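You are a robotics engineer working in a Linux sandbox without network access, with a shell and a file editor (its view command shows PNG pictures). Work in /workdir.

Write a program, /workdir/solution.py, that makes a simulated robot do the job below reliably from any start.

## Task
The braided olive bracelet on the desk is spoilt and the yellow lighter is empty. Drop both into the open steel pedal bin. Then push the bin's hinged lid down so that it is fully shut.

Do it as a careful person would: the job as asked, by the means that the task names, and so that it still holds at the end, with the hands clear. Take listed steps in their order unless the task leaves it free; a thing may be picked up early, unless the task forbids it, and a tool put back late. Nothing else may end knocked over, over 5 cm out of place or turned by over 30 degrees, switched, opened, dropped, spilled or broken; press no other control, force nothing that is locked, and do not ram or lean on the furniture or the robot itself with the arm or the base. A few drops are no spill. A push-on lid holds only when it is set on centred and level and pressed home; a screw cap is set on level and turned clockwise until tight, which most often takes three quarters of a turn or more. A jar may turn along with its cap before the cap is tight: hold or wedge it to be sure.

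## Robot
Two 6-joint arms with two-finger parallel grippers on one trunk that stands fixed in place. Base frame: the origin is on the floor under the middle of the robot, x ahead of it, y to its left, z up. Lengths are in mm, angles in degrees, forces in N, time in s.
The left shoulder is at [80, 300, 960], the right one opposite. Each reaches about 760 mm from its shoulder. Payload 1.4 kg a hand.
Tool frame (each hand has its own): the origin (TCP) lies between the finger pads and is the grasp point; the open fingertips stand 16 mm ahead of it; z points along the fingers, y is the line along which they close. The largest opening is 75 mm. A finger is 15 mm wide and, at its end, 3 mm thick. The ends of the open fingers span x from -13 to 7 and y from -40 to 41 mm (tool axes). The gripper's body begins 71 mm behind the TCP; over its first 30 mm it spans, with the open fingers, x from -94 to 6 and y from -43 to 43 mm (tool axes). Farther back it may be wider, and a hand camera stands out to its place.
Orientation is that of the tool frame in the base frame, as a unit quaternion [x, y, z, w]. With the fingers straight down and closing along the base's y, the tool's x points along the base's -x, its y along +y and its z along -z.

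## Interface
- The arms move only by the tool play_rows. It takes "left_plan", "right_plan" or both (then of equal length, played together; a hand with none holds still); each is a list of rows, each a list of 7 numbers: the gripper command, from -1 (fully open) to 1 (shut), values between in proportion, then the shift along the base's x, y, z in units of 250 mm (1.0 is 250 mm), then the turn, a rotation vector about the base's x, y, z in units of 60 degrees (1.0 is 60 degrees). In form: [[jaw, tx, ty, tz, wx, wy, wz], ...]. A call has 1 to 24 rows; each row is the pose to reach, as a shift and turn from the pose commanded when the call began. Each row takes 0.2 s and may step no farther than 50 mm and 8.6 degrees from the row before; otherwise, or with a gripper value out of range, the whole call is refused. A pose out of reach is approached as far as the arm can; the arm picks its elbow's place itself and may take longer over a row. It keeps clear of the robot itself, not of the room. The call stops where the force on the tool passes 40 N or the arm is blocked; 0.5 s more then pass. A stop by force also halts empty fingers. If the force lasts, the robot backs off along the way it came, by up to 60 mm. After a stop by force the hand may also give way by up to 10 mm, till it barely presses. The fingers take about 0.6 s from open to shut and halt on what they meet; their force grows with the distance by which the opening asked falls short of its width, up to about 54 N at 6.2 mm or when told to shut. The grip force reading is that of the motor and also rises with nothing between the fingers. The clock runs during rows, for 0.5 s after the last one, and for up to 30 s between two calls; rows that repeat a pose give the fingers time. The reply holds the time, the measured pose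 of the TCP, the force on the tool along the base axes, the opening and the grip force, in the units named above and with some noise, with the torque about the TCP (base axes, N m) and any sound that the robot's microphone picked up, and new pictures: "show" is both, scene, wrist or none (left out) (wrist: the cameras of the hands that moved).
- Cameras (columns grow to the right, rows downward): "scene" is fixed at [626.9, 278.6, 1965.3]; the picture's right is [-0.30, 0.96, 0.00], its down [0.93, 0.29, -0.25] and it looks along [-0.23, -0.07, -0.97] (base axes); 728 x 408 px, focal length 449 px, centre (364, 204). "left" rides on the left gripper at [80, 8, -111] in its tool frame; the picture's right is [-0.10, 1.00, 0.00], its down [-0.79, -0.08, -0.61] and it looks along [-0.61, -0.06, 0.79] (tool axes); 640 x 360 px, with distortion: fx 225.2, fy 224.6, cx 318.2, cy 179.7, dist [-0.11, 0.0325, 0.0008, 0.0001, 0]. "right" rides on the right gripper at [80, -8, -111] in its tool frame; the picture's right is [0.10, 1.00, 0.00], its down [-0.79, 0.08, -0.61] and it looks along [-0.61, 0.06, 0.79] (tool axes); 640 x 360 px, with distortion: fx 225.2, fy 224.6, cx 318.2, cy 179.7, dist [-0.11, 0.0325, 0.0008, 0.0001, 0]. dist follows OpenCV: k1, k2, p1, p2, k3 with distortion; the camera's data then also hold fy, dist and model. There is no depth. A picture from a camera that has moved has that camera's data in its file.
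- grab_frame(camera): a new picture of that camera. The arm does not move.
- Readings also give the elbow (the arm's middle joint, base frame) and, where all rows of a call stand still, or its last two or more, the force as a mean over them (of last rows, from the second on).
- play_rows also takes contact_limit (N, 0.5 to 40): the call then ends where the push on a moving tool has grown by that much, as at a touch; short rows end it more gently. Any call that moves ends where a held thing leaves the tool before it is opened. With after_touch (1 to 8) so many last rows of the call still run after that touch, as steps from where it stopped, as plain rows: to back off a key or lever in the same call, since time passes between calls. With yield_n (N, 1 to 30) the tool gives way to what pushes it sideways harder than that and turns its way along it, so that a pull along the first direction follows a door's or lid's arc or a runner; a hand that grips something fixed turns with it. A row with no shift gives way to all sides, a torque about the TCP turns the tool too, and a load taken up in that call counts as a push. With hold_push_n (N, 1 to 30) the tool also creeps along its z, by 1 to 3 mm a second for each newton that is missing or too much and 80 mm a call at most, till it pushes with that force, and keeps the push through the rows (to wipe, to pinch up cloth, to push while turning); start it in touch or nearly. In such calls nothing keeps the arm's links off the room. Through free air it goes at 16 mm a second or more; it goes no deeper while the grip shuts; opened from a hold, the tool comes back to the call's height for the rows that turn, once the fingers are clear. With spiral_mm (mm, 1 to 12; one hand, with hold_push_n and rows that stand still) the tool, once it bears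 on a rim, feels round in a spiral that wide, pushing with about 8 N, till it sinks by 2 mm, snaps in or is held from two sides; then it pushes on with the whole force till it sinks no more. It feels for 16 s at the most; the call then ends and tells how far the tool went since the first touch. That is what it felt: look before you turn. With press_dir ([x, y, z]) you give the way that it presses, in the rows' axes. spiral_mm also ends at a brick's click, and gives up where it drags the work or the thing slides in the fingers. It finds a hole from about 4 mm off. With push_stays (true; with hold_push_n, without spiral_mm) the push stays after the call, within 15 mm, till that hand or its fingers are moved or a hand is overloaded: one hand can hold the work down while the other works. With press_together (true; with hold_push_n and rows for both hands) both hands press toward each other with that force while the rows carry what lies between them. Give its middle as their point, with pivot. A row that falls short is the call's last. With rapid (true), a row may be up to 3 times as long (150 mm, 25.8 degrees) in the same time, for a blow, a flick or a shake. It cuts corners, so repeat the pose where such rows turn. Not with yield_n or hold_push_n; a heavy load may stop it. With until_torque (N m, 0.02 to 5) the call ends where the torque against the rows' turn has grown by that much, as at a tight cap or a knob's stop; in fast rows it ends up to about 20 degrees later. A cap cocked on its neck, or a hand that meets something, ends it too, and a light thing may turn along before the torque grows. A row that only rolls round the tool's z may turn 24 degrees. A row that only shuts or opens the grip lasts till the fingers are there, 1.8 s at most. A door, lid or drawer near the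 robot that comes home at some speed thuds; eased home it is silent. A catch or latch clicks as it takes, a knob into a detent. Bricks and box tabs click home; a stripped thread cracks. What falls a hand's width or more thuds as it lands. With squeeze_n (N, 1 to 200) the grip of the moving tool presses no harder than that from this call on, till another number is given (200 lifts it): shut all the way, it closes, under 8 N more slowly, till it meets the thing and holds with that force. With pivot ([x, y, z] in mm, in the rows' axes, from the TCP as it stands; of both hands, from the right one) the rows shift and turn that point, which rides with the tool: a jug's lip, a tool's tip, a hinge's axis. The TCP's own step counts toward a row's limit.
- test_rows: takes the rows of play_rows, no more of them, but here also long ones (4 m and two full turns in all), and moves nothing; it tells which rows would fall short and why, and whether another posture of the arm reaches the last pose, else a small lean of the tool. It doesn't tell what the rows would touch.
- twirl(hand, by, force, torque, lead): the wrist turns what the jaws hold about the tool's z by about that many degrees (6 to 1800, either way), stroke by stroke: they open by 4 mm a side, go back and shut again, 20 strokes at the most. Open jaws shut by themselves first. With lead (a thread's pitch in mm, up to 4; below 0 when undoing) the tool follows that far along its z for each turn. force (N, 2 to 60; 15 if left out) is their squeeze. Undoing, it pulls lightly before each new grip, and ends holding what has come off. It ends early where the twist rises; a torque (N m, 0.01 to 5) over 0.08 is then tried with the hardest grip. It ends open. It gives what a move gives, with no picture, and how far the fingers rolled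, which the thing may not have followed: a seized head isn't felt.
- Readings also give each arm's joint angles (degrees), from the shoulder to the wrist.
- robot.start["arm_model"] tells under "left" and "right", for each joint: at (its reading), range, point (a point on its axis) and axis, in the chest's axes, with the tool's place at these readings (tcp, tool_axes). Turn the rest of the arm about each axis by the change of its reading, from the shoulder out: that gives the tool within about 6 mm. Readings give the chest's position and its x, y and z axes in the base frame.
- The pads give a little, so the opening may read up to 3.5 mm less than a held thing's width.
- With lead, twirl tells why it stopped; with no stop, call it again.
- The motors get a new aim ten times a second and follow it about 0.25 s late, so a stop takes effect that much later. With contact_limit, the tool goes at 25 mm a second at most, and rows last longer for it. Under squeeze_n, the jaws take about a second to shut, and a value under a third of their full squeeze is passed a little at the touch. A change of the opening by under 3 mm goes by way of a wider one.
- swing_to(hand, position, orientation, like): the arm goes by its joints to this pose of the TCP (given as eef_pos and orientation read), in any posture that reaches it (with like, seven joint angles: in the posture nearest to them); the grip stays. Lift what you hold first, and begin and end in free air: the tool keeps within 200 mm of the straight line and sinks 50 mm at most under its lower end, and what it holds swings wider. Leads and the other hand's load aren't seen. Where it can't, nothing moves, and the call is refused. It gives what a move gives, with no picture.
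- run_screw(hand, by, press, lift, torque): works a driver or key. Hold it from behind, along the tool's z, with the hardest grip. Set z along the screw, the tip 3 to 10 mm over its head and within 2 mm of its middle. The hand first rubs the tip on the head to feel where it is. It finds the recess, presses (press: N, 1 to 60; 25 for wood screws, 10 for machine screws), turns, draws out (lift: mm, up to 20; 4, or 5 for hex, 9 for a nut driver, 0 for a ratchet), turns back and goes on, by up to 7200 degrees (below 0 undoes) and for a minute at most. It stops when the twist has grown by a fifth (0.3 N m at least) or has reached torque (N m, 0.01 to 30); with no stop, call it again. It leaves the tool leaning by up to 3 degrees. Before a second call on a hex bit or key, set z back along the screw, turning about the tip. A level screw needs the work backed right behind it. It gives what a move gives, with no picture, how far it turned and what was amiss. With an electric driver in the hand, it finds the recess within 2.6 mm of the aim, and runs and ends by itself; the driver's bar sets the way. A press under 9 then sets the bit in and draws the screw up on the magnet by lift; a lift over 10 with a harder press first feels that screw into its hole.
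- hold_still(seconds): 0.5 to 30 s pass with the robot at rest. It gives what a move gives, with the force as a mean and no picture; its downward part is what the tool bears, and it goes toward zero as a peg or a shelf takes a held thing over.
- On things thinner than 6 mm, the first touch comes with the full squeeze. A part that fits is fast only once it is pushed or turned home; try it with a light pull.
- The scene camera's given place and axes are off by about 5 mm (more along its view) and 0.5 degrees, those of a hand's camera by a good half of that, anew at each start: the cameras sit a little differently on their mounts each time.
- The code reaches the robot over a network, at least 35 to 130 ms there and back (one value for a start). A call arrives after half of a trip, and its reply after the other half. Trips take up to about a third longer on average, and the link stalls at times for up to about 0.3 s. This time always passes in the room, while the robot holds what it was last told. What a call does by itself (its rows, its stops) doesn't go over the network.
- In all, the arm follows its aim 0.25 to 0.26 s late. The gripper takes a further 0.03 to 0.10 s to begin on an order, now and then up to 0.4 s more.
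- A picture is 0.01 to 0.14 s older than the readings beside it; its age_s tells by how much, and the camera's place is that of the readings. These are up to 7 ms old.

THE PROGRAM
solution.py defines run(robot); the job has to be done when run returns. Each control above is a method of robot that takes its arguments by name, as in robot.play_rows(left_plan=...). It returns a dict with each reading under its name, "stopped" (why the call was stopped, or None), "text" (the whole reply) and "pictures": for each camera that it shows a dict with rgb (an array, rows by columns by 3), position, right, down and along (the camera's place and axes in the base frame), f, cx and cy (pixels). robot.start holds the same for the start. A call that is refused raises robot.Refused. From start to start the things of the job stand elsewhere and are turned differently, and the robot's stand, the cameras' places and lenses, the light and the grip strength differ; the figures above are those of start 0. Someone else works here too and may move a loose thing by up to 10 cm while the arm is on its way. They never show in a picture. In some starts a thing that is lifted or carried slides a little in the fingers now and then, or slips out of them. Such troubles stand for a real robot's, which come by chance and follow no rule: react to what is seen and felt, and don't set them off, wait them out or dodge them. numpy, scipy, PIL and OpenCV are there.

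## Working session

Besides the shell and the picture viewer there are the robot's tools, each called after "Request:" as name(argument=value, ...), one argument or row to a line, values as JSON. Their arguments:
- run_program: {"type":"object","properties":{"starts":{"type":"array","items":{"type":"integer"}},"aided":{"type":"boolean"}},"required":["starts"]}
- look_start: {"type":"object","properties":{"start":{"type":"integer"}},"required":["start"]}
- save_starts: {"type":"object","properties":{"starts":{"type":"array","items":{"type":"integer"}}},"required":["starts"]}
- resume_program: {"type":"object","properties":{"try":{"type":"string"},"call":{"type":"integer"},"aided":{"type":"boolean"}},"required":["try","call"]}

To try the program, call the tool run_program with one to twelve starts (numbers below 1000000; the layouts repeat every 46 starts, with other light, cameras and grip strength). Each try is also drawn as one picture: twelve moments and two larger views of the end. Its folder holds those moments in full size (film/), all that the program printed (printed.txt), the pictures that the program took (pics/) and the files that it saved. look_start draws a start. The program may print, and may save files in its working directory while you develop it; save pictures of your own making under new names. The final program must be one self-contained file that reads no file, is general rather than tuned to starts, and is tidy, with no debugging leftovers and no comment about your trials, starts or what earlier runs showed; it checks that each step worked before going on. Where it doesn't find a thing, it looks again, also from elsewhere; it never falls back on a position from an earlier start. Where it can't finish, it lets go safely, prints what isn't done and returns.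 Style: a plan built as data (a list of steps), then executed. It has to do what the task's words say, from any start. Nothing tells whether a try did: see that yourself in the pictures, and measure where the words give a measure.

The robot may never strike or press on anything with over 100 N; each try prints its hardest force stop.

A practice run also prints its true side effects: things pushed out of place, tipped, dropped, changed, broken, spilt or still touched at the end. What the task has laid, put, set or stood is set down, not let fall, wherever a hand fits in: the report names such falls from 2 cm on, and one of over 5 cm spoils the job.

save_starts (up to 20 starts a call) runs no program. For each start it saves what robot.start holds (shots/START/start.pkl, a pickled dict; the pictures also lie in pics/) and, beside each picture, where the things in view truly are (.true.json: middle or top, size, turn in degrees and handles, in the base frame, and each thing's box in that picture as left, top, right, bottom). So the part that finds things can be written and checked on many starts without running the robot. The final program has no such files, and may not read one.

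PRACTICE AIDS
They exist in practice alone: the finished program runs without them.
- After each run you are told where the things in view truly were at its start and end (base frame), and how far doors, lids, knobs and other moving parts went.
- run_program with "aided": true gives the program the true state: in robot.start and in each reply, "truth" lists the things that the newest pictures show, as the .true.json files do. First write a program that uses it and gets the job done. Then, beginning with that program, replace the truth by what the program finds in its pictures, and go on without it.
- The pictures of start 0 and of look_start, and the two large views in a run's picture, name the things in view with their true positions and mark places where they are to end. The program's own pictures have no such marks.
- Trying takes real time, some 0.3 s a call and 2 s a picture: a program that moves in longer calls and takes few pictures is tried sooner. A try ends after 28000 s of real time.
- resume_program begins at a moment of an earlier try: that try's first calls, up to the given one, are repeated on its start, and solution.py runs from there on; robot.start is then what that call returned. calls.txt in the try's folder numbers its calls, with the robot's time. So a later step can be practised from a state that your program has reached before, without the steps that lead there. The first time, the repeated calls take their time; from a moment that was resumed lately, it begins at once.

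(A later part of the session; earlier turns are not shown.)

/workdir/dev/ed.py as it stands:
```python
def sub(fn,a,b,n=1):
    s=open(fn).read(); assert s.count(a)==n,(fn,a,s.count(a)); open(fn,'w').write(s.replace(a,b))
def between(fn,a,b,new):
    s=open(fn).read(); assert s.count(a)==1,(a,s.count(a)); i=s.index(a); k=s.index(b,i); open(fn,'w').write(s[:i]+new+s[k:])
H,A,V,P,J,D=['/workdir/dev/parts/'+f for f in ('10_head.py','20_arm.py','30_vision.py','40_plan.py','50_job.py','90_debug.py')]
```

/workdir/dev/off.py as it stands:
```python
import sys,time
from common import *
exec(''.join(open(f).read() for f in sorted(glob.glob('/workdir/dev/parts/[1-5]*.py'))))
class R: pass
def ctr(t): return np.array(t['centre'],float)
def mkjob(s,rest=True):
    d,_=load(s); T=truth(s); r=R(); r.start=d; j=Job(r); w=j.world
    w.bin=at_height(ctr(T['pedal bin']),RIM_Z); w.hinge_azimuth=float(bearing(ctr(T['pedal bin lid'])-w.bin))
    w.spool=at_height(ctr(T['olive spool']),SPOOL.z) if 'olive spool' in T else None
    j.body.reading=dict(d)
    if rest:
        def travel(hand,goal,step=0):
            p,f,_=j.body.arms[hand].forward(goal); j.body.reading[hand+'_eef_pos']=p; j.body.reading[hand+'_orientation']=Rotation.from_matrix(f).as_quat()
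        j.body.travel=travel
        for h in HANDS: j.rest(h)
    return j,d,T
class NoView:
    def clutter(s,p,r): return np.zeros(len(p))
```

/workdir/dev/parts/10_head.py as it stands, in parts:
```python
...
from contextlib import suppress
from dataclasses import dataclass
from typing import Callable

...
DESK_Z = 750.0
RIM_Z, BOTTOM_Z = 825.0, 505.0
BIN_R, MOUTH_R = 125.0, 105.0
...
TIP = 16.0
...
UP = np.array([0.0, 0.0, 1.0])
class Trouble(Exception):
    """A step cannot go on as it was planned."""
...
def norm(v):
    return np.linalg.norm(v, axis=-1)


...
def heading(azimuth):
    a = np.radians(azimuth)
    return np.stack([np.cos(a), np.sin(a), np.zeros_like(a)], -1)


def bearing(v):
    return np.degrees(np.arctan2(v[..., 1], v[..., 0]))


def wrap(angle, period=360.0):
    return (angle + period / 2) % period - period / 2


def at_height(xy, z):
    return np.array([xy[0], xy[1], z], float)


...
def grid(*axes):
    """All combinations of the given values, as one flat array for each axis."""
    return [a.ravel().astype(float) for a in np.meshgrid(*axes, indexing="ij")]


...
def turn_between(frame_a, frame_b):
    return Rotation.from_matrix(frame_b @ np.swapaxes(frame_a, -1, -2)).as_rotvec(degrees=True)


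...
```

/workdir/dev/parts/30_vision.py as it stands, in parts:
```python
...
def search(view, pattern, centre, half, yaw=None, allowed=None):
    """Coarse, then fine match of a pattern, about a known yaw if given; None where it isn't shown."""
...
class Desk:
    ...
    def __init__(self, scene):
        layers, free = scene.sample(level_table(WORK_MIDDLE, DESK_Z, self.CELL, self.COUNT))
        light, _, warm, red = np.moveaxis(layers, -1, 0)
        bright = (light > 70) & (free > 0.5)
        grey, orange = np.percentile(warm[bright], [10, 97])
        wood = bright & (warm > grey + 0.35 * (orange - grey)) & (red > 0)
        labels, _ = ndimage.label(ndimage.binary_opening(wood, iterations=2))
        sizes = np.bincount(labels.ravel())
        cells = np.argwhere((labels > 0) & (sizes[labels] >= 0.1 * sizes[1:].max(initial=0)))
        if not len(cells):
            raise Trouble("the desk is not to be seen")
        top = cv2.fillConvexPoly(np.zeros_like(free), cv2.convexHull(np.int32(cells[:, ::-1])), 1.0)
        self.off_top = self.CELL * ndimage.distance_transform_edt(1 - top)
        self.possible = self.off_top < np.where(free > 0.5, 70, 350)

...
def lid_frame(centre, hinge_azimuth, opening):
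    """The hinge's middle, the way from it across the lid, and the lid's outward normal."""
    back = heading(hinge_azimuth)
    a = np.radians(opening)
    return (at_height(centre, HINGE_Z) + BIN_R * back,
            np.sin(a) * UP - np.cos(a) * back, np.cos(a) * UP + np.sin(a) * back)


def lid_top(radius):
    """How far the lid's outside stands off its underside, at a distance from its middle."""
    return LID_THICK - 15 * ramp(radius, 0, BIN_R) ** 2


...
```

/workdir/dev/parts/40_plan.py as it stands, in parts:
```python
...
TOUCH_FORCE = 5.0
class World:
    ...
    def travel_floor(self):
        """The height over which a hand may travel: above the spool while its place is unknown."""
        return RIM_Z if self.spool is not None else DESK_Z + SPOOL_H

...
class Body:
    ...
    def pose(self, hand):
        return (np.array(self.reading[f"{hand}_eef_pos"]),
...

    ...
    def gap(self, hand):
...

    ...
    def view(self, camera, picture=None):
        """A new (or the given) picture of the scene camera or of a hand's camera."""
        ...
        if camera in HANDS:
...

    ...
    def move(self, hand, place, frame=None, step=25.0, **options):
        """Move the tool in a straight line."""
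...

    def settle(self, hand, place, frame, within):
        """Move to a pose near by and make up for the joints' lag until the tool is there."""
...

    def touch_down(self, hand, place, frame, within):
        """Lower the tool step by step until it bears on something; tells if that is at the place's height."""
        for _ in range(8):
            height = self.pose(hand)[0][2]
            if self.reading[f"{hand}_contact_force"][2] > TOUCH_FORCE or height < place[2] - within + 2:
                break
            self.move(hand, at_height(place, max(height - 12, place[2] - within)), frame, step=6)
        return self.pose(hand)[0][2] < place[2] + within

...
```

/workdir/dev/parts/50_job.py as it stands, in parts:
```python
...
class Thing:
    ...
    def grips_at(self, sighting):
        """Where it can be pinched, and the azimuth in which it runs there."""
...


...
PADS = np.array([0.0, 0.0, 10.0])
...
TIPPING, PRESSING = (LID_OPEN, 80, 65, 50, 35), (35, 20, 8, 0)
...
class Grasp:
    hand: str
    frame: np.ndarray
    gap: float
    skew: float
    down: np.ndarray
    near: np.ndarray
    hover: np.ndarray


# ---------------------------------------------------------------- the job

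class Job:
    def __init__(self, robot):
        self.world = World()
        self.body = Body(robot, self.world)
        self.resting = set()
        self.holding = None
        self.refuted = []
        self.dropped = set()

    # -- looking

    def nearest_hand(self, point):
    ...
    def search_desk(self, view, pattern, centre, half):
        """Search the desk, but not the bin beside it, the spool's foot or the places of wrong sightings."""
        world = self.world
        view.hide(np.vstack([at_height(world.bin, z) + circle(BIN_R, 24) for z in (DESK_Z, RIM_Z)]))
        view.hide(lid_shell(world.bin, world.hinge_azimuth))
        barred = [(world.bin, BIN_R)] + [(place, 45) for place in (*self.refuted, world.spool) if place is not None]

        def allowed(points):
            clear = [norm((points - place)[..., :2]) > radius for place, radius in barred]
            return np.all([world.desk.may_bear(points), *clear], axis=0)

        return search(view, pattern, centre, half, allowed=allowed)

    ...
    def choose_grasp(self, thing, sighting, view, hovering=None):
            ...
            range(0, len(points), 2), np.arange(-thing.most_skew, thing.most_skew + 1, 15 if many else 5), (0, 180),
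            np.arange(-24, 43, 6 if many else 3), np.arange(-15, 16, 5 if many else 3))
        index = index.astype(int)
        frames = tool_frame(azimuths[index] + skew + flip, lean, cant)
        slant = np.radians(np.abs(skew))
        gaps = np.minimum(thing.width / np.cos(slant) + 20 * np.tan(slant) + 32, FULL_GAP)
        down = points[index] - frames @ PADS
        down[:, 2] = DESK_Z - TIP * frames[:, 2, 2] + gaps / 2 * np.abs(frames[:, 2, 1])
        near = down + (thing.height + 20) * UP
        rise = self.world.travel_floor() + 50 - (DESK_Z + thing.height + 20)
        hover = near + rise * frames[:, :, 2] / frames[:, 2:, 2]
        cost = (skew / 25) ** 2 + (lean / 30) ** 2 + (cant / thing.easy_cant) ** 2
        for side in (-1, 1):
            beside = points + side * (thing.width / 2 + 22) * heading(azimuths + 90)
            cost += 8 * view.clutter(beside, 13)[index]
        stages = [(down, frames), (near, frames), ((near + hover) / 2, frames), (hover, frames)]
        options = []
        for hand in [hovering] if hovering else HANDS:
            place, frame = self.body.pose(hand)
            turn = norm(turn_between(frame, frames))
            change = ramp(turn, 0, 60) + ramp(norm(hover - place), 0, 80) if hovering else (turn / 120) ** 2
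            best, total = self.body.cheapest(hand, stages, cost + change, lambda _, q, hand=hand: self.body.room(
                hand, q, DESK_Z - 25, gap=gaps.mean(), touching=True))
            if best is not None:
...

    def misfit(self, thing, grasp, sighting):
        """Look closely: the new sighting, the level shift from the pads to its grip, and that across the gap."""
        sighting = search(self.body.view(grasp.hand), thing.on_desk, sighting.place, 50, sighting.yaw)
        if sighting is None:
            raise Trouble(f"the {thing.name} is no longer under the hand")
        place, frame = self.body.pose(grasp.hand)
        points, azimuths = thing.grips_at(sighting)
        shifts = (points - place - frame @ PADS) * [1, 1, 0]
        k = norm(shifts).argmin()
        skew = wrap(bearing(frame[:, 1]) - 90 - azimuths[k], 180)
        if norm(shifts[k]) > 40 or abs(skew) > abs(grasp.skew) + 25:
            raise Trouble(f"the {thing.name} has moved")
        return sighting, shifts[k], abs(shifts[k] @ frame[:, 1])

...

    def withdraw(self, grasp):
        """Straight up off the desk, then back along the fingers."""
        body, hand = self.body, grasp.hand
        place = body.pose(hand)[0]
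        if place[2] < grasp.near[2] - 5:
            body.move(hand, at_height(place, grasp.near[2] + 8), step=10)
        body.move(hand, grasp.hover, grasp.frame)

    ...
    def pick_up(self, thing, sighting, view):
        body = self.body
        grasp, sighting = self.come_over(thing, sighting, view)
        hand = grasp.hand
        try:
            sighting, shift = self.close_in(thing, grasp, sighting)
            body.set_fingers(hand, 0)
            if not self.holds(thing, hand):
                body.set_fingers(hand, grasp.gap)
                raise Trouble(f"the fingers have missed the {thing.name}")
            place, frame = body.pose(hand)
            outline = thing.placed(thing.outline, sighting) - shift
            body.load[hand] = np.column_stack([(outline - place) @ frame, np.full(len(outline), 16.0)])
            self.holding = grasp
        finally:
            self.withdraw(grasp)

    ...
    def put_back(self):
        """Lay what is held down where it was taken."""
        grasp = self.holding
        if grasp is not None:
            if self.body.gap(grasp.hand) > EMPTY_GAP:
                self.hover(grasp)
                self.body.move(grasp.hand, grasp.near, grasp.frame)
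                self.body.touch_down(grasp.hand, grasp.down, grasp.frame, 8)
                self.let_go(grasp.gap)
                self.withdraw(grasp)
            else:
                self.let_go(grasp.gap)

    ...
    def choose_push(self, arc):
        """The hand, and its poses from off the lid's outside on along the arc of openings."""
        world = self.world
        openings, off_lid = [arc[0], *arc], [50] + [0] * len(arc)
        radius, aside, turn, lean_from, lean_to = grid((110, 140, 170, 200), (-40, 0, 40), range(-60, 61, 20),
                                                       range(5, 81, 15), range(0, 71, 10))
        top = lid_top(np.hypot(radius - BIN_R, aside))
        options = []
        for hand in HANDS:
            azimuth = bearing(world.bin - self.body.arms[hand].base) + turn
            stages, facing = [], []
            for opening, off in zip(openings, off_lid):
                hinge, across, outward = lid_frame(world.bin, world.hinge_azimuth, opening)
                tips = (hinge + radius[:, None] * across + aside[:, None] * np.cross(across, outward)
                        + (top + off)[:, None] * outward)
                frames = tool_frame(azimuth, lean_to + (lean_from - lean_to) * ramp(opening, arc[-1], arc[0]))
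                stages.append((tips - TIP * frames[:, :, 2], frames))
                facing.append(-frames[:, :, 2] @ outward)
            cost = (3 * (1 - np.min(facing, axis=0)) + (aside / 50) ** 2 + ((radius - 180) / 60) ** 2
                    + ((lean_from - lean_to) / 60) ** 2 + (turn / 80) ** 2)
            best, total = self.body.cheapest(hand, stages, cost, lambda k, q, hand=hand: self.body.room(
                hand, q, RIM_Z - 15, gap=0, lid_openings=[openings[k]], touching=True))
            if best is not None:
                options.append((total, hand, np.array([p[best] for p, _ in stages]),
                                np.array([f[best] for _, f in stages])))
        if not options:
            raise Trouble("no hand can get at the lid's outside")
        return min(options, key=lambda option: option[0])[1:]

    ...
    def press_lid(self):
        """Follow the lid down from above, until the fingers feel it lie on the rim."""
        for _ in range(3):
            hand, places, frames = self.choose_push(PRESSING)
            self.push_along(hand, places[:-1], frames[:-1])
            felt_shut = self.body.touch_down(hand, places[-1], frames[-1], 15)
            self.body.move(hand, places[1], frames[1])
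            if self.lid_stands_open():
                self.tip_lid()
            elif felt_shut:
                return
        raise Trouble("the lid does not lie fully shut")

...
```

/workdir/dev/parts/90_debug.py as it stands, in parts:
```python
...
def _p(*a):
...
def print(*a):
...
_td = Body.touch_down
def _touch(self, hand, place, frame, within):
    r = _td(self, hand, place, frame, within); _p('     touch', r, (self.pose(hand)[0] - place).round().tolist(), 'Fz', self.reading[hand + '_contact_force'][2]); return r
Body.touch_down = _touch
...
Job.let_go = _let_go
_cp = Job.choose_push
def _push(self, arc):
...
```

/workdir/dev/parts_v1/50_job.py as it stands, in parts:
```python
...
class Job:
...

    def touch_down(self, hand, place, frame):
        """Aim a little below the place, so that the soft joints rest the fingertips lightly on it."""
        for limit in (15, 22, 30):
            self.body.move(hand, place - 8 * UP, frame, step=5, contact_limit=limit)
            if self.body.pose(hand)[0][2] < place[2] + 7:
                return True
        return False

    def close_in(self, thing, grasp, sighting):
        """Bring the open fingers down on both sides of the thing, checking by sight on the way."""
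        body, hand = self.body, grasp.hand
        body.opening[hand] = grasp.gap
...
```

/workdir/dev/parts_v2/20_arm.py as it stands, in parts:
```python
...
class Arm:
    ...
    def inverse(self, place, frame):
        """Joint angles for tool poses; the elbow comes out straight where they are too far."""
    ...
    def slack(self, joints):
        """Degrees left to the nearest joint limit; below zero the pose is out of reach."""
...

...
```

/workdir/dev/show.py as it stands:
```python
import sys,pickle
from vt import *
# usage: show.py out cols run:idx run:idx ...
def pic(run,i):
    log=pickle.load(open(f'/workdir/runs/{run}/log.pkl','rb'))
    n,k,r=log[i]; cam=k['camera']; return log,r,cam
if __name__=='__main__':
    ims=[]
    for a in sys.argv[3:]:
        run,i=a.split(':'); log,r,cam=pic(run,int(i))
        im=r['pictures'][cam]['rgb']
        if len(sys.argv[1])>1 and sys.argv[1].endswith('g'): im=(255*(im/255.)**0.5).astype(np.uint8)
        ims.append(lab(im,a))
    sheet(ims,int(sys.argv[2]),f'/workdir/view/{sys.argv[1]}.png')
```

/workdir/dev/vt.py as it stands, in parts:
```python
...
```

```bash
cd /workdir/dev; python3 summ.py '012*' | cut -c1-1200; grep -n -A14 "grasp left \[6" ../runs/012_start3/dbg.txt | sed -n 1,60p | cut -c1-170
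```

```text
== 012_start23
  S.bin(491,192)1.06 
   S.sp(211,641)0.69 S.br(112,508)0.80 Gl[l30 c0 s-15 r59] w.br(81,512)1.12 Gl[l11 c0 s-15 r59] w.br(85,513)1.12 <touch T dz5 F10> w.br(82,512)1.20 GAP5.2 <letgo held [488, 205, 905] off 14 lean 10 yz 01> w.brIN(523,269)0.72 S.br(494,316)0.02 
   S.li(240,409)1.11 Gl[l-20 c3 s20 r49] w.li(225,414)1.67 Gl[l-23 c6 s20 r46] w.li(224,413)1.49 <touch T dz3 F5> w.li(223,412)1.56 GAP23.7 
  #35 t=45 l n=5 move<withdraw<pick_up [264, 449, 892] gap 0.0 F[1, -1, 0] stopped in row 5 (left hand): the held thing left the tool; the commanded pose is now the measure
   <letgo SLIPPED [257, 444, 879] off 345 lean 24 yz 0.11> <Trying again: the yellow lighter has slipped out of the fingers.> S.li(253,626)0.14 LOOK S.li(255,630)0.19 w.li(232,456)1.66 Gl[l5 c2 s5 r41] w.li(232,456)1.76 Gl[l5 c2 s5 r41] w.li(232,455)1.79 <touch T dz-1 F13> w.li(233,455)1.10 GAP23.3 <letgo held [491, 207, 907] off 16 lean 10 yz -0.18> THUD S.li(252,621)0.15 
   S.br(495,316)0.02 S.li(248,615)0.16 
   <push right elbow [46, 45] lean [65, 70]> THUD S.bin(609,78)0.30 
   <push left elbow [51, 81] lean [50, 30]> <touch T dz6 F9> S.bin(609,77)0.30 
   <cpu 24>
== 012_start25
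  S.bin(583,225)1.08 
   S.sp(299,676)0.65 S.br(204,624)0.70 Gl[l-6 c0 s0 r56] w.br(204,633)0.98 Gl[l-5 c-5 s0 r59] w.br(207,630)1.05 <touch T dz4 F5> w.br(206,629)1.14 GAP5.6 <letgo held [583, 240, 901] off 13 lean 10 yz -0.18> w.brIN(543,333)0.61 S.br(-10,713)0.28 
   S.li(288,489)0.82 Gl[l0 c0 s5 r59] w.li(294,500)1.83 Gl[l0 c0 s5 r68] w.li(295,500)1.84 <touch T dz0 F7> w.li(298,497)1.54 GAP23.4 <letgo held [582, 244, 909] off 17 lean 19 yz -0.33> THUD S.li(448,343)0.11 
   S.br(-10,713)0.26 S.li(446,341)0.11 
   <push right elbow [78, 38] lean [80, 70]> THUD S.bin(703,126)0.24 
   <push left elbow [50, 78] lean [50, 40]> <touch T dz4 F6> S.bin(703,126)0.24 
   <cpu 19>
== 012_start29
  S.bin(669,-181)1.12 
   S.sp(380,261)0.22 S.br(286,211)0.69 S.sp(380,261)0.21 S.sp(380,261)0.21 LOOK w.sp(383,254)0.70 Gl[l-17 c0 s-15 r48] w.br(270,197)0.91 Gl[l-17 c-5 s-15 r46] w.br(268,201)0.97 <touch T dz-1 F10> w.br(269,201)0.96 GAP5.5 S.sp(380,263)0.59 <letgo held [651, -163, 964] off 25 lean 79 yz 0.48> THUD S.br(547,37)0.03 
   S.li(531,62)0.84 Gl[l23 c2 s10 r68] w.li(524,38)1.76 Gl[l26 c2 s5 r68] w.li(517,38)1.94 <touch T dz5 F9> w.li(516,40)1.66 GAP23.5 <letgo held [656, -161, 935] off 23 lean 80 yz -0.49> THUD S.li(452,-185)0.05 
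   S.br(201,259)0.09 S.li(533,-66)0.07 
   <Stopped: no hand can get at the lid's outside.> <Not done: push the bin's lid over; press the lid fully shut; take the hands clear.> <cpu 27>
== 012_start3
  S.bin(534,-204)1.22 
   S.sp(646,310)0.65 S.br(441,-114)0.65 Gr[l-12 c0 s-30 r20] w.br(396,-15)0.31 <Trying again: the olive bracelet is not where it was seen.> S.br(464,296)1.03 Gl[l6 c0 s0 r58] w.br(474,309)1.19 Gl[l6 c0 s0 r56] w.br(468,307)1.21 <touch T dz2 F9> w.br(467,302)1.16 GAP5.8 <letgo held [543, -189, 938] off 17 lean 59 yz 0.43> THUD S.br(382,505)0.27 
   S.li(657,134)0.58 Gl[l38 c3 s5 r53] w.li(689,134)1.11 Gl[l41 c2 s5 r44] w.li(678,126)1.08 w.li(683,122)0.88 <touch F dz12 F6> <Trying again: the fingers don't get down to the desk.> S.li(460,-32)0.15 LOOK S.li(657,134)0.59 Gl[l39 c0 s10 r51] w.li(688,136)1.08 Gl[l41 c2 s5 r44] w.li(678,125)1.07 w.li(681,124)0.88 <touch F dz11 F8> <Trying again: the fingers don't get down to the desk.> S.li(465,-36)0.14 LOOK S.li(657,134)0.59 Gl[l39 c0 s10 r51] w.li(689,136)1.07 Gl[l41 c2 s5 r44] w.li(678,126)1.05 w.li(682,123)0.95 <touch F dz12 F7> <Trying again: the fingers don't get down to the desk.> S.li(469,-34)0.14 LOOK S.li(657,134)0.59 Gl[l39 c0 s10 r51] w.li(688,136)1.10 Gl[l41 c2 s5 r44] w.li(678,126)1.06 w.li(683,122)0.88 <touch F dz11 F7> <Trying again: the fingers don't get down to the desk.> S.li(465,-32)0.13 LOOK S.li(657,134)0.59 Gl[l39 c0 s10 r51] w.li(689,136)1.07 Gl[l41 c2 s5 r44] w.li(682,124)1.05 w.li(682,123)0.89 <touch F dz11 F7> <Trying again: the fingers don't get down to the desk.> S.li(465,-32)0.13 LOOK S.li(657,134)0.59 Gl[l39 c0 s10 r51] w.li(688,136)1.11 Gl[l41 c2 s5 r44] w.li(682,124)1.09 w.li(682,122)0.86 <touch F dz12 F6> <Trying again: the fingers don't get down
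== 012_start35
  S.bin(588,-163)1.18 
   S.sp(706,362)0.62 S.br(671,503)0.84 Gl[l35 c-5 s-15 r58] w.br(661,503)1.22 Gl[l36 c0 s-15 r59] w.br(662,508)1.19 <touch T dz1 F5> w.br(655,506)0.61 GAP7.0 <letgo held [597, -152, 930] off 13 lean 59 yz -0.43> THUD S.br(676,687)0.04 
   S.li(705,181)0.93 Gl[l41 c8 s40 r48] w.li(690,186)1.59 Gl[l41 c6 s40 r47] w.li(641,201)0.17 <Trying again: the yellow lighter is no longer under the hand.> S.li(418,8)0.26 Gl[l15 c0 s0 r61] w.li(499,41)0.16 <Trying again: the yellow lighter is not where it was seen.> S.li(630,197)0.89 Gl[l29 c2 s10 r63] w.li(615,202)1.51 Gl[l27 c0 s5 r63] w.li(618,202)1.06 <touch T dz2 F6> w.li(618,206)0.52 GAP23.5 <letgo held [596, -152, 899] off 13 lean 60 yz 0.44> THUD S.li(418,8)0.24 
   S.br(675,687)0.04 S.li(417,9)0.19 
   <push right elbow [118, 80] lean [80, 60]> THUD S.bin(530,-290)0.15 
   <push right elbow [58, 48] lean [35, 30]> <touch T dz5 F6> S.bin(530,-290)0.15 
   <cpu 24>
== 012_start8
  S.bin(583,-149)1.24 
   S.sp(699,367)0.67 S.br(644,503)0.80 Gl[l36 c0 s0 r59] w.br(633,511)1.13 Gl[l29 c0 s-15 r65] w.br(631,513)1.14 <touch T dz4 F6> w.br(628,512)1.13 GAP6.8 <letgo held [591, -138, 930] off 13 lean 49 yz -0.38> THUD S.br(864,-18)0.06 
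   S.li(459,217)0.97 Gl[l2 c0 s0 r74] w.li(454,225)1.10 Gl[l2 c0 s0 r74] w.li(453,224)1.37 <touch T dz0 F5> w.li(452,222)1.73 GAP23.7 <letgo held [589, -141, 932] off 10 lean 60 yz -0.44> THUD S.li(670,25)0.14 
   S.br(865,-13)0.08 S.li(687,26)0.18 
   <push right elbow [119, 81] lean [80, 60]> THUD S.bin(650,-256)0.00 
   <push right elbow [59, 49] lean [35, 30]> <touch T dz2 F6> S.bin(691,-237)0.00 
   <cpu 27>
60:     grasp left [655.0, 134.0, 764.0] az -21 lean 38 cant 3 skew 5 gap 57 [-16.0, 67.0, 43.0, 31.0, -1.0, 6.0] room 53
61-  #30 t=59 l n=12 travel<hover<come_over [583, 153, 879] gap 57.5 F[2, 0, -2]  []
62-  #31 t=60 l n=1 move<settle<travel [581, 157, 884] gap 57.5 F[3, -1, -2]  []
63-  #32 grab_frame {'camera': 'left'} view<come_over<pick_up
64-     see lighter w [689.0, 134.0, 757.0] 334 1.11
65:     grasp left [687.0, 134.0, 763.0] az -21 lean 41 cant 2 skew 5 gap 57 [-15.0, 75.0, 29.0, 35.0, -2.0, 7.0] room 44
66-  #33 t=62 l n=6 move<settle<close_in [690, 134, 812] gap 57.5 F[-14, 3, 1]  []
67-  #34 t=62 l n=1 move<settle<close_in [688, 134, 795] gap 57.5 F[-12, 3, 2]  []
68-  #35 grab_frame {'camera': 'left'} view<misfit<close_in
69-     see lighter w [678.0, 126.0, 757.0] 334 1.08
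70-  #36 t=64 l n=1 move<settle<close_in [672, 131, 778] gap 57.5 F[11, -3, -3]  []
71-  #37 t=65 l n=1 move<settle<close_in [676, 124, 796] gap 57.5 F[4, 0, -3]  []
72-  #38 grab_frame {'camera': 'left'} view<misfit<close_in
73-     see lighter w [683.0, 122.0, 757.0] 334 0.88
74-  #39 t=66 l n=3 move<touch_down<_touch [684, 121, 802] gap 57.5 F[-15, 4, 2]  []
75-  #40 t=67 l n=3 move<touch_down<_touch [683, 119, 790] gap 57.5 F[-14, 5, 2]  []
76-  #41 t=68 l n=3 move<touch_down<_touch [679, 121, 777] gap 57.5 F[-4, 1, 0]  []
77-  #42 t=70 l n=3 move<touch_down<_touch [684, 121, 776] gap 57.5 F[-9, 2, 4]  []
78-  #43 t=71 l n=3 move<touch_down<_touch [684, 120, 775] gap 57.5 F[-9, 2, 7]  []
79-     touch False [3.0, -2.0, 12.0] Fz 6.6
--
93:     grasp left [655.0, 134.0, 762.0] az -15 lean 39 cant 0 skew 10 gap 59 [-16.0, 67.0, 42.0, 31.0, -0.0, 0.0] room 51
94-  #50 t=82 l n=10 travel<hover<come_over [576, 153, 891] gap 59.5 F[-7, 2, 0]  []
95-  #51 grab_frame {'camera': 'left'} view<come_over<pick_up
96-     see lighter w [688.0, 136.0, 757.0] 334 1.08
97:     grasp left [686.0, 136.0, 763.0] az -21 lean 41 cant 2 skew 5 gap 57 [-15.0, 74.0, 30.0, 34.0, -2.0, 7.0] room 44
98-  #52 t=84 l n=6 move<settle<close_in [691, 135, 797] gap 57.5 F[-16, 4, 0]  []
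99-  #53 grab_frame {'camera': 'left'} view<misfit<close_in
100-     see lighter w [678.0, 125.0, 757.0] 334 1.07
101-  #54 t=85 l n=1 move<settle<close_in [674, 131, 780] gap 57.5 F[14, -3, -2]  []
102-  #55 t=86 l n=1 move<settle<close_in [675, 121, 797] gap 57.5 F[-4, 2, 0]  []
103-  #56 grab_frame {'camera': 'left'} view<misfit<close_in
104-     see lighter w [681.0, 124.0, 757.0] 334 0.88
105-  #57 t=87 l n=3 move<touch_down<_touch [683, 120, 802] gap 57.5 F[-10, 4, 0]  []
106-  #58 t=89 l n=3 move<touch_down<_touch [681, 123, 794] gap 57.5 F[1, 0, 2]  []
107-  #59 t=90 l n=3 move<touch_down<_touch [677, 124, 781] gap 57.5 F[-10, 3, 2]  []
108-  #60 t=91 l n=3 move<touch_down<_touch [678, 124, 776] gap 57.5 F[-10, 3, 4]  []
109-  #61 t=92 l n=3 move<touch_down<_touch [679, 124, 774] gap 57.5 F[1, 0, 9]  []
110-     touch False [-0.0, -0.0, 11.0] Fz 8.9
111-  #62 t=94 l n=3 move<withdraw<pick_up [679, 123, 777] gap 57.5 F[3, -1, 0]  []
--
124:     grasp left [655.0, 134.0, 762.0] az -15 lean 39 cant 0 skew 10 gap 59 [-16.0, 67.0, 42.0, 31.0, -0.0, 0.0] room 51
125-  #68 t=104 l n=10 travel<hover<come_over [576, 153, 890] gap 59.5 F[-7, 2, -1]  []
126-  #69 grab_frame {'camera': 'left'} view<come_over<pick_up
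127-     see lighter w [689.0, 136.0, 757.0] 334 1.07
128:     grasp left [687.0, 136.0, 763.0] az -21 lean 41 cant 2 skew 5 gap 57 [-15.0, 75.0, 29.0, 34.0, -2.0, 7.0] room 44
129-  #70 t=106 l n=6 move<settle<close_in [690, 135, 797] gap 57.5 F[-5, 1, 0]  []
130-  #71 grab_frame {'camera': 'left'} view<misfit<close_in
131-     see lighter w [678.0, 126.0, 757.0] 334 1.05
132-  #72 t=107 l n=1 move<settle<close_in [673, 132, 778] gap 57.5 F[15, -3, -3]  []
133-  #73 t=108 l n=1 move<settle<close_in [677, 124, 800] gap 57.5 F[14, -4, -2]  []
134-  #74 grab_frame {'camera': 'left'} view<misfit<close_in
135-     see lighter w [682.0, 123.0, 757.0] 334 0.95
136-  #75 t=109 l n=3 move<touch_down<_touch [686, 121, 806] gap 57.5 F[2, -1, -1]  []
137-  #76 t=110 l n=3 move<touch_down<_touch [679, 122, 791] gap 57.5 F[-16, 5, 1]  []
138-  #77 t=112 l n=3 move<touch_down<_touch [680, 122, 783] gap 57.5 F[4, -1, 2]  []
139-  #78 t=113 l n=3 move<touch_down<_touch [681, 122, 776] gap 57.5 F[-6, 2, 4]  []
140-  #79 t=114 l n=3 move<touch_down<_touch [681, 122, 775] gap 57.5 F[-3, 1, 7]  []
141-     touch False [1.0, -1.0, 12.0] Fz 7.1
142-  #80 t=115 l n=3 move<withdraw<pick_up [677, 123, 778] gap 57.5 F[-13, 4, 2]  []
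```

```bash
cd /workdir/dev; sed -n 79,92p ../runs/012_start3/dbg.txt | cut -c1-150; sed -n 1,24p ../runs/012_start3/dbg.txt | cut -c1-150; python3 show.py a 2 012_start3:32 012_start3:38 012_start3:3 012_start3:2; grep -n "grab_frame {'camera': 'left'} view<misfit" ../runs/012_start35/dbg.txt
```

```text
     touch False [3.0, -2.0, 12.0] Fz 6.6
  #44 t=72 l n=3 move<withdraw<pick_up [684, 121, 777] gap 57.5 F[-3, 1, 0]  []
  #45 t=74 l n=6 move<withdraw<pick_up [602, 160, 883] gap 57.5 F[7, -3, -1]  []
Trying again: the fingers don't get down to the desk.
  #46 grab_frame {'camera': 'scene'} view<survey<views
     see bin S [534.0, -204.0, 825.0] 0 1.26
     see spool S [646.0, 309.0, 886.0] 0 0.69
     see lighter S [460.0, -32.0, 757.0] 86 0.15
  #47 t=78 l n=10 travel<look_from<look_at [358, 200, 1108] gap 57.5 F[-1, 1, -2]  []
  #48 grab_frame {'camera': 'left'} view<look_from<look_at
  #49 grab_frame {'camera': 'scene'} view<survey<views
     see bin S [534.0, -204.0, 825.0] 0 1.25
     see spool S [646.0, 310.0, 886.0] 0 0.65
     see lighter S [657.0, 134.0, 757.0] 334 0.59
  #1 grab_frame {'camera': 'scene'} view<find_bin
     see bin S [534.0, -204.0, 825.0] 0 1.22
  #2 grab_frame {'camera': 'scene'} view<find_bin
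     see bin S [534.0, -204.0, 825.0] 0 1.22
Done: find the open bin.
  #3 grab_frame {'camera': 'scene'} view<survey<views
     see bin S [534.0, -204.0, 825.0] 0 1.22
     see spool S [646.0, 310.0, 886.0] 0 0.65
     see bracelet S [441.0, -114.0, 762.0] 40 0.65
     grasp right [453.0, -64.0, 766.0] az -214 lean -12 cant 0 skew -30 gap 56 [40.0, 49.0, 75.0, 53.0, -12.0, -106.0] room 20
  #4 t=5 l n=4 travel<rest<take_turn [293, 300, 960] gap 75.0 F[4, 0, 2]  []
  #5 t=12 r n=20 travel<hover<come_over [352, -308, 1163] gap 56.0 F[-3, -1, -6]  []
  #6 t=15 r n=15 travel<hover<come_over [442, -55, 899] gap 56.0 F[0, -2, 2]  []
  #7 grab_frame {'camera': 'right'} view<come_over<pick_up
     see bracelet w [396.0, -15.0, 762.0] 29 0.31
Trying again: the olive bracelet is not where it was seen.
  #8 grab_frame {'camera': 'scene'} view<survey<views
     see bin S [534.0, -203.0, 825.0] 0 1.20
     see spool S [646.0, 310.0, 886.0] 0 0.65
     see bracelet S [464.0, 296.0, 762.0] 157 1.03
     grasp left [454.0, 252.0, 766.0] az -14 lean 6 cant 0 skew 0 gap 43 [-7.0, 45.0, 79.0, 51.0, -1.0, 7.0] room 58
  #9 t=25 r n=20 travel<rest<take_turn [251, -290, 1017] gap 56.0 F[0, 1, 2]  []
  #10 t=27 r n=11 travel<rest<take_turn [260, -415, 961] gap 56.0 F[-1, 1, 1]  []
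  #11 t=29 l n=6 travel<hover<come_over [444, 256, 894] gap 43.0 F[-9, 1, -1]  []
17:  #8 grab_frame {'camera': 'left'} view<misfit<close_in
26:  #15 grab_frame {'camera': 'left'} view<misfit<close_in
57:  #30 grab_frame {'camera': 'left'} view<misfit<close_in
80:  #39 grab_frame {'camera': 'left'} view<misfit<close_in
87:  #44 grab_frame {'camera': 'left'} view<misfit<close_in
```

View /workdir/view/a.png

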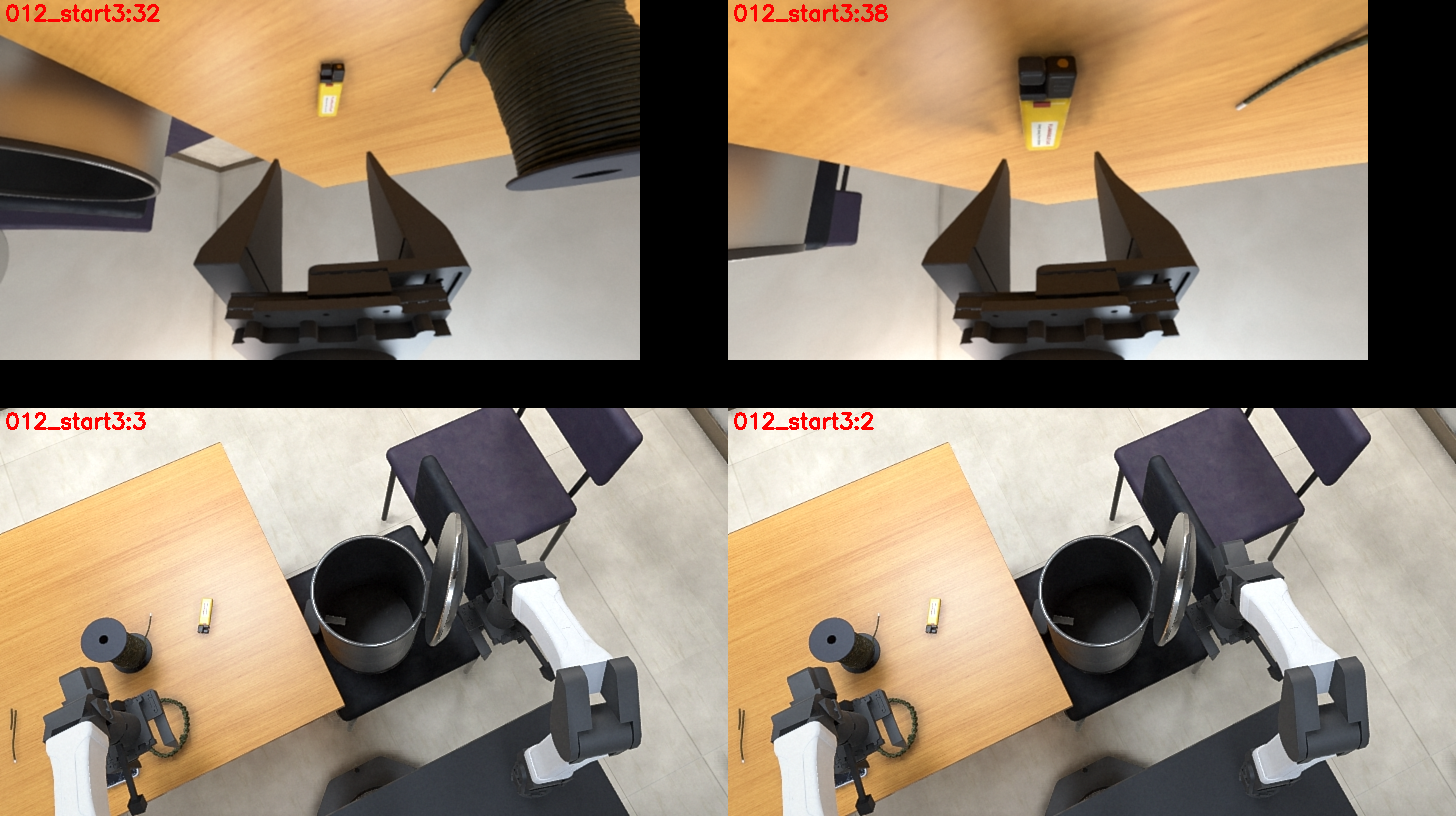

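```bash
cd /workdir/dev; python3 - <<'E'
from ed import *
sub(H,'from dataclasses import dataclass\n','from dataclasses import dataclass, replace\n')
sub(V,'np.where(free > 0.5, 70, 350)','np.where(free > 0.5, 45, 350)')
sub(J,'barred = [(world.bin, BIN_R)] + [(place, 45) for place in (*self.refuted, world.spool) if place is not None]',
      'barred = [(place, 45) for place in (*self.refuted, world.spool) if place is not None]\n        barred.append((world.bin, BIN_R + 20))')
sub(J,'''        self.refuted = []
        self.dropped = set()
''','''        self.dropped = set()
        self.refuted = []
        self.missed = []
''')
sub(J,'''    hover: np.ndarray

''','''    hover: np.ndarray
    felt_rise: float = 0.0

''')
sub(J,'''        near = down + (thing.height + 20) * UP
        rise = self.world.travel_floor() + 50 - (DESK_Z + thing.height + 20)
        hover = near + rise * frames[:, :, 2] / frames[:, 2:, 2]
''','''        margin = thing.height + 20 + 20 * norm(frames[:, :2, 2])[:, None]
        near = down + margin * UP
        hover = near + (self.world.travel_floor() + 50 - DESK_Z - margin) * frames[:, :, 2] / frames[:, 2:, 2]
''')
sub(J,'''        stages = [(down, frames), (near''','''        for earlier in self.missed[1:]:
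            cost += 2 * (norm(down - earlier.down) < 30) * (norm(turn_between(earlier.frame, frames)) < 12)
        stages = [(down, frames), (near''')
between(J,'    def misfit(','    def withdraw(','''    def misfit(self, thing, grasp, sighting, rise):
        """Look closely, with the desk so much higher than the arm's readings have it.

        Gives the new sighting, the level shift from the pads to its grip, and that across the gap.
        """
        pattern = replace(thing.on_desk, z=thing.on_desk.z + rise)
        sighting = search(self.body.view(grasp.hand), pattern, sighting.place, 60, sighting.yaw)
        if sighting is None:
            raise Trouble(f"the {thing.name} is no longer under the hand")
        place, frame = self.body.pose(grasp.hand)
        points, azimuths = thing.grips_at(sighting)
        shifts = (points - place - frame @ PADS) * [1, 1, 0]
        k = norm(shifts).argmin()
        skew = wrap(bearing(frame[:, 1]) - 90 - azimuths[k], 180)
        if norm(shifts[k]) > 45 or abs(skew) > abs(grasp.skew) + 25:
            raise Trouble(f"the {thing.name} has moved")
        return sighting, shifts[k], abs(shifts[k] @ frame[:, 1])

    def likely_rise(self, thing, grasp):
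        """The desk's rise as felt in the last miss at this place, where a finger may have stood on the thing."""
        felt = [0.0] + [earlier.felt_rise for earlier in self.missed if norm(earlier.down - grasp.down) < 80]
        return max(felt[-1] - thing.height / 2, min(felt[-1], 0))

    def close_in(self, thing, grasp, sighting):
        """Bring the open fingers down on both sides of the thing, checking by sight on the way."""
        body, hand = self.body, grasp.hand
        body.opening[hand] = grasp.gap
        near, rise = grasp.near, self.likely_rise(thing, grasp)
        for _ in range(4):
            if body.settle(hand, near, grasp.frame, 6):
                raise Trouble("the hand met something on its way down")
            sighting, shift, across = self.misfit(thing, grasp, sighting, rise)
            near = at_height(body.pose(hand)[0] + shift, near[2])
            down = at_height(near, grasp.down[2])
            joints = body.arms[hand].inverse(np.array([near, down]), np.array([grasp.frame] * 2))
            if body.room(hand, joints, DESK_Z - 25, touching=True).min() < 0:
                raise Trouble(f"the hand has no room round the {thing.name}")
            if across < 7 and norm(shift) < 14:
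                break
        self.missed.append(grasp)
        grasp.felt_rise = body.touch_down(hand, down, grasp.frame)
        sighting, shift, across = self.misfit(thing, grasp, sighting, grasp.felt_rise)
        if across > 14 or norm(shift) > 24:
            raise Trouble(f"the {thing.name} is not between the fingers")
        return sighting, shift

''')
sub(J,'''        if place[2] < grasp.near[2] - 5:
            body.move(hand, at_height(place, grasp.near[2] + 8), step=10)
''','''        if place[2] < grasp.near[2] - 5:
            body.move(hand, at_height(place, grasp.near[2] + 8), step=10)
''')
sub(J,'''            self.holding = grasp
''','''            self.holding, self.missed = grasp, []
''')
sub(J,'self.body.touch_down(grasp.hand, grasp.down, grasp.frame, 8)','self.body.touch_down(grasp.hand, grasp.down, grasp.frame)')
sub(J,'felt_shut = self.body.touch_down(hand, places[-1], frames[-1], 15)','felt_shut = self.body.touch_down(hand, places[-1], frames[-1]) < 22')
between(P,'    def touch_down(','    def travel(','''    def touch_down(self, hand, place, frame):
        """Lower the tool step by step until it bears on something; gives its height over the place."""
        lowest = place[2] - 16
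        for _ in range(10):
            height = self.pose(hand)[0][2]
            if self.reading[f"{hand}_contact_force"][2] > TOUCH_FORCE or height < lowest + 2:
                break
            self.move(hand, at_height(place, max(height - 12, lowest)), frame, step=6)
        return self.pose(hand)[0][2] - place[2]

''')
sub(J,'''        radius, aside, turn, lean_from, lean_to = grid((110, 140, 170, 200), (-40, 0, 40), range(-60, 61, 20),
                                                       range(5, 81, 15), range(0, 71, 10))
        top = lid_top(np.hypot(radius - BIN_R, aside))
''','''        radius, aside, turn, lean_from, lean_to = grid((110, 140, 170, 200), range(-70, 71, 35), range(-60, 61, 20),
                                                       range(5, 81, 15), range(0, 71, 10))
        off_middle = np.hypot(radius - BIN_R, aside)
''')
sub(J,'(top + off)[:, None]','(lid_top(off_middle) + off)[:, None]')
sub(J,'(aside / 50) ** 2 + ((radius - 180) / 60) ** 2','(off_middle / 80) ** 4 + ((radius - 190) / 60) ** 2')
sub(D,'''def _touch(self, hand, place, frame, within):
    r = _td(self, hand, place, frame, within); _p('     touch', r,''','''def _touch(self, hand, place, frame):
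    r = _td(self, hand, place, frame); _p('     touch', 'T',''')
sub(D,'''_cp = Job''','''_mf = Job.misfit
def _mis(self, *a):
    r = _mf(self, *a); _p('     mis %d/%d' % (r[2], norm(r[1]))); return r
Job.misfit = _mis
_cp = Job''')
E
cat > o2.py <<'E'
from off import *
import sys
rng=np.random.default_rng(1)
for s in map(int,sys.argv[1:]):
  j,d,T=mkjob(s); b0,h0=j.world.bin.copy(),j.world.hinge_azimuth
  for k in range(5):
    if k: j.world.bin=b0+20*heading(90.*k-45); j.world.hinge_azimuth=h0+rng.choice([-10,10])
    o=[]
    for arc in (TIPPING,PRESSING):
        try: h,p,f=j.choose_push(arc); q=j.body.arms[h].inverse(p,f)
        except Trouble: o.append('NONE'); continue
        hinge,ac,ou=lid_frame(j.world.bin,j.world.hinge_azimuth,arc[-1]); t=p[-1]+TIP*f[-1][:,2]-hinge
        room=min(j.body.room(h,qq,RIM_Z-15,gap=0,lid_openings=[a],touching=True) for qq,a in zip(q,[arc[0],*arc]))
        fac=[np.degrees(np.arccos(-ff[:,2]@lid_frame(j.world.bin,j.world.hinge_azimuth,a)[2])) for ff,a in zip(f[1:],arc)]
        o.append('%s elb %3d %3d lean %2d %2d slack %2d room %d r %d a %3d face %d %d'%(h[0],*q[[0,-1],2],*np.degrees(np.arccos(-f[[0,-1],2,2])),j.body.arms[h].slack(q).min(),room,t@ac+.5,t@np.cross(ac,ou),fac[0],fac[-1]))
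    print('%2d'%s,j.world.bin[:2].round(),round(j.world.hinge_azimuth),' | '.join(o))
E
python3 o2.py 29 28 5 25 > /tmp/a.txt & python3 o2.py 26 1 0 45 > /tmp/b.txt; wait; cat /tmp/a.txt /tmp/b.txt
```

```text
29 [ 658. -191.] -80 r elb  53  87 lean 65 60 slack 23 room 28 r 200 a -70 face 73 54 | r elb  51  59 lean 50 40 slack 35 room 36 r 170 a -35 face 47 40
29 [ 672. -177.] -90 r elb  65  81 lean 65 60 slack 23 room 30 r 200 a -70 face 63 48 | r elb  47  47 lean 50 40 slack 31 room 39 r 170 a -35 face 40 40
29 [ 644. -177.] -70 r elb  43  91 lean 65 60 slack 23 room 27 r 200 a -69 face 81 59 | r elb  31  57 lean 50 40 slack 15 room 39 r 170 a -34 face 40 40
29 [ 644. -205.] -70 r elb  40  92 lean 65 60 slack 23 room 27 r 200 a -69 face 83 60 | r elb  33  60 lean 50 40 slack 17 room 39 r 170 a -34 face 42 40
29 [ 672. -205.] -70 r elb  56  96 lean 80 70 slack 17 room 24 r 200 a -69 face 82 68 | r elb  41  74 lean 50 50 slack 25 room 32 r 170 a -34 face 53 50
28 [ 729. -120.] -80 r elb  56  73 lean 80 70 slack 19 room 27 r 200 a -69 face 65 59 | r elb  40  38 lean 65 50 slack 21 room 36 r 140 a -69 face 44 50
28 [ 743. -106.] -90 r elb  68  64 lean 80 70 slack 20 room 30 r 200 a -70 face 55 53 | r elb  60  44 lean 65 50 slack 28 room 36 r 140 a -70 face 49 50
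28 [ 715. -106.] -90 r elb  76  74 lean 80 70 slack 19 room 31 r 200 a -70 face 54 52 | r elb  57  39 lean 65 50 slack 23 room 35 r 140 a -35 face 48 50
28 [ 715. -134.] -70 r elb  43  80 lean 80 70 slack 19 room 25 r 200 a -70 face 76 65 | r elb  40  49 lean 65 50 slack 20 room 36 r 140 a -70 face 50 50
28 [ 743. -134.] -70 r elb  25  70 lean 80 70 slack  9 room 24 r 200 a -70 face 77 65 | r elb  53  53 lean 65 50 slack 37 room 28 r 170 a -70 face 61 50
 5 [ 658. -120.] -80 r elb  58  82 lean 65 60 slack 23 room 29 r 200 a -70 face 67 50 | r elb  45  49 lean 50 40 slack 29 room 38 r 170 a -35 face 43 40
 5 [ 672. -106.] -90 r elb  32  61 lean 65 60 slack  8 room 36 r 200 a -70 face 42 34 | r elb  45  38 lean 50 40 slack 22 room 40 r 140 a -35 face 37 40
 5 [ 644. -106.] -90 r elb  44  71 lean 65 60 slack  7 room 36 r 200 a -70 face 42 33 | r elb  52  48 lean 50 40 slack 32 room 39 r 170 a -35 face 36 40
 5 [ 644. -134.] -70 r elb  46  88 lean 65 60 slack 23 room 27 r 200 a -69 face 77 57 | r elb  50  77 lean 50 50 slack 34 room 34 r 170 a -34 face 49 50
 5 [ 672. -134.] -90 r elb  39  68 lean 65 60 slack  8 room 26 r 170 a -70 face 44 35 | r elb  43  39 lean 50 40 slack 23 room 39 r 170 a -35 face 38 40
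25 [587. 233.] -80 r elb  67  35 lean 80 70 slack  2 room 43 r 140 a -69 face 20 36 | l elb  58  83 lean 50 40 slack 31 room 37 r 170 a -35 face 45 40
25 [601. 247.] -90 r elb  92  45 lean 80 70 slack 28 room 39 r 140 a -69 face 28 39 | l elb  43  68 lean 35 29 slack 27 room 38 r 170 a -35 face 41 29
25 [573. 247.] -70 r elb  52  35 lean 80 70 slack  1 room 40 r 140 a -69 face 27 39 | l elb  34  77 lean 34 29 slack 14 room 38 r 170 a -35 face 41 29
25 [573. 219.] -90 r elb  91  41 lean 80 70 slack 24 room 38 r 170 a -35 face 28 39 | l elb  40  72 lean 34 29 slack 17 room 39 r 170 a -35 face 32 29
25 [601. 219.] -90 r elb  78  34 lean 80 70 slack  4 room 44 r 140 a -70 face 15 35 | l elb  55  76 lean 50 40 slack 31 room 39 r 170 a -35 face 40 40
26 [ 480. -200.] -125 r elb  91 103 lean 65 60 slack  0 room 37 r 170 a   0 face 29 25 | r elb  57  65 lean 19 19 slack 15 room 40 r 170 a   0 face 17 19
26 [ 494. -186.] -135 r elb 125 116 lean 65 60 slack 10 room 36 r 170 a -35 face 30 26 | r elb  54  57 lean 20 20 slack 16 room 40 r 170 a   0 face 20 20
26 [ 466. -186.] -115 r elb  90 109 lean 65 60 slack  5 room 32 r 140 a   0 face 30 25 | r elb  59  71 lean 20 20 slack 15 room 40 r 170 a   0 face 19 20
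26 [ 466. -214.] -115 r elb  87 110 lean 65 60 slack  5 room 31 r 140 a   0 face 31 26 | r elb  61  74 lean 20 20 slack 16 room 40 r 170 a   0 face 20 20
26 [ 494. -214.] -115 r elb  87 109 lean 65 60 slack  3 room 35 r 170 a -35 face 31 26 | r elb  51  64 lean 20 20 slack 13 room 40 r 170 a   0 face 21 20
 1 [ 530. -200.] -125 r elb  86  92 lean 65 60 slack  5 room 37 r 170 a   0 face 29 25 | r elb  66  44 lean 34 20 slack 28 room 40 r 170 a   0 face 13 20
 1 [ 544. -186.] -135 r elb 140  93 lean 80 50 slack  3 room 44 r 170 a -35 face 18 16 | r elb  65  57 lean 35 30 slack 37 room 40 r 170 a   0 face 17 30
 1 [ 516. -186.] -135 r elb 125 112 lean 65 60 slack 13 room 36 r 170 a -35 face 30 26 | r elb  46  48 lean 20 20 slack 13 room 40 r 170 a   0 face 20 20
 1 [ 516. -214.] -115 r elb  85 104 lean 65 60 slack  5 room 35 r 170 a -34 face 32 26 | r elb  69  55 lean 35 19 slack 34 room 40 r 170 a   0 face 19 19
 1 [ 544. -214.] -115 r elb  82  98 lean 65 60 slack  5 room 35 r 170 a -34 face 32 27 | r elb  60  41 lean 35 20 slack 25 room 40 r 170 a   0 face 19 20
 0 [516. 233.] -80 r elb  92  56 lean 80 70 slack 21 room 35 r 170 a -35 face 33 41 | l elb  60  92 lean 34 29 slack 23 room 39 r 170 a -34 face 37 29
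 0 [530. 247.] -90 r elb  97  45 lean 80 70 slack 25 room 41 r 170 a -35 face 25 38 | l elb  47  76 lean 35 29 slack 19 room 40 r 170 a   0 face 31 29
 0 [502. 247.] -90 r elb 102  54 lean 80 70 slack 24 room 41 r 170 a -35 face 23 37 | l elb  57  85 lean 35 30 slack 22 room 40 r 170 a   0 face 31 30
 0 [502. 219.] -70 r elb  33  48 lean 65 70 slack 10 room 32 r 170 a -34 face 35 38 | l elb  56  95 lean 50 40 slack 12 room 39 r 170 a -35 face 42 40
 0 [530. 219.] -90 r elb 100  56 lean 80 70 slack 23 room 40 r 170 a -35 face 26 38 | l elb  44  75 lean 34 29 slack 18 room 40 r 170 a   0 face 33 29
45 [ 630. -100.] -125 r elb 125  77 lean 80 60 slack 17 room 43 r 170 a -34 face 20 27 | r elb  67  40 lean 50 40 slack 24 room 41 r 140 a   0 face 27 40
45 [644. -86.] -135 r elb 129  51 lean 80 50 slack 24 room 46 r 170 a -35 face 14 15 | r elb  68  37 lean 50 40 slack 21 room 40 r 140 a -35 face 22 40
45 [616. -86.] -115 r elb 120  80 lean 80 60 slack 14 room 39 r 170 a -34 face 27 30 | r elb  68  46 lean 50 40 slack 30 room 41 r 140 a   0 face 32 40
45 [ 616. -114.] -135 r elb 134  66 lean 80 50 slack 20 room 46 r 170 a -35 face 15 15 | r elb  45  50 lean 35 40 slack 28 room 41 r 140 a   0 face 15 40
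45 [ 644. -114.] -135 r elb 129  55 lean 80 50 slack 22 room 46 r 170 a -35 face 15 15 | r elb  72  43 lean 50 40 slack 27 room 40 r 140 a -35 face 23 40
```

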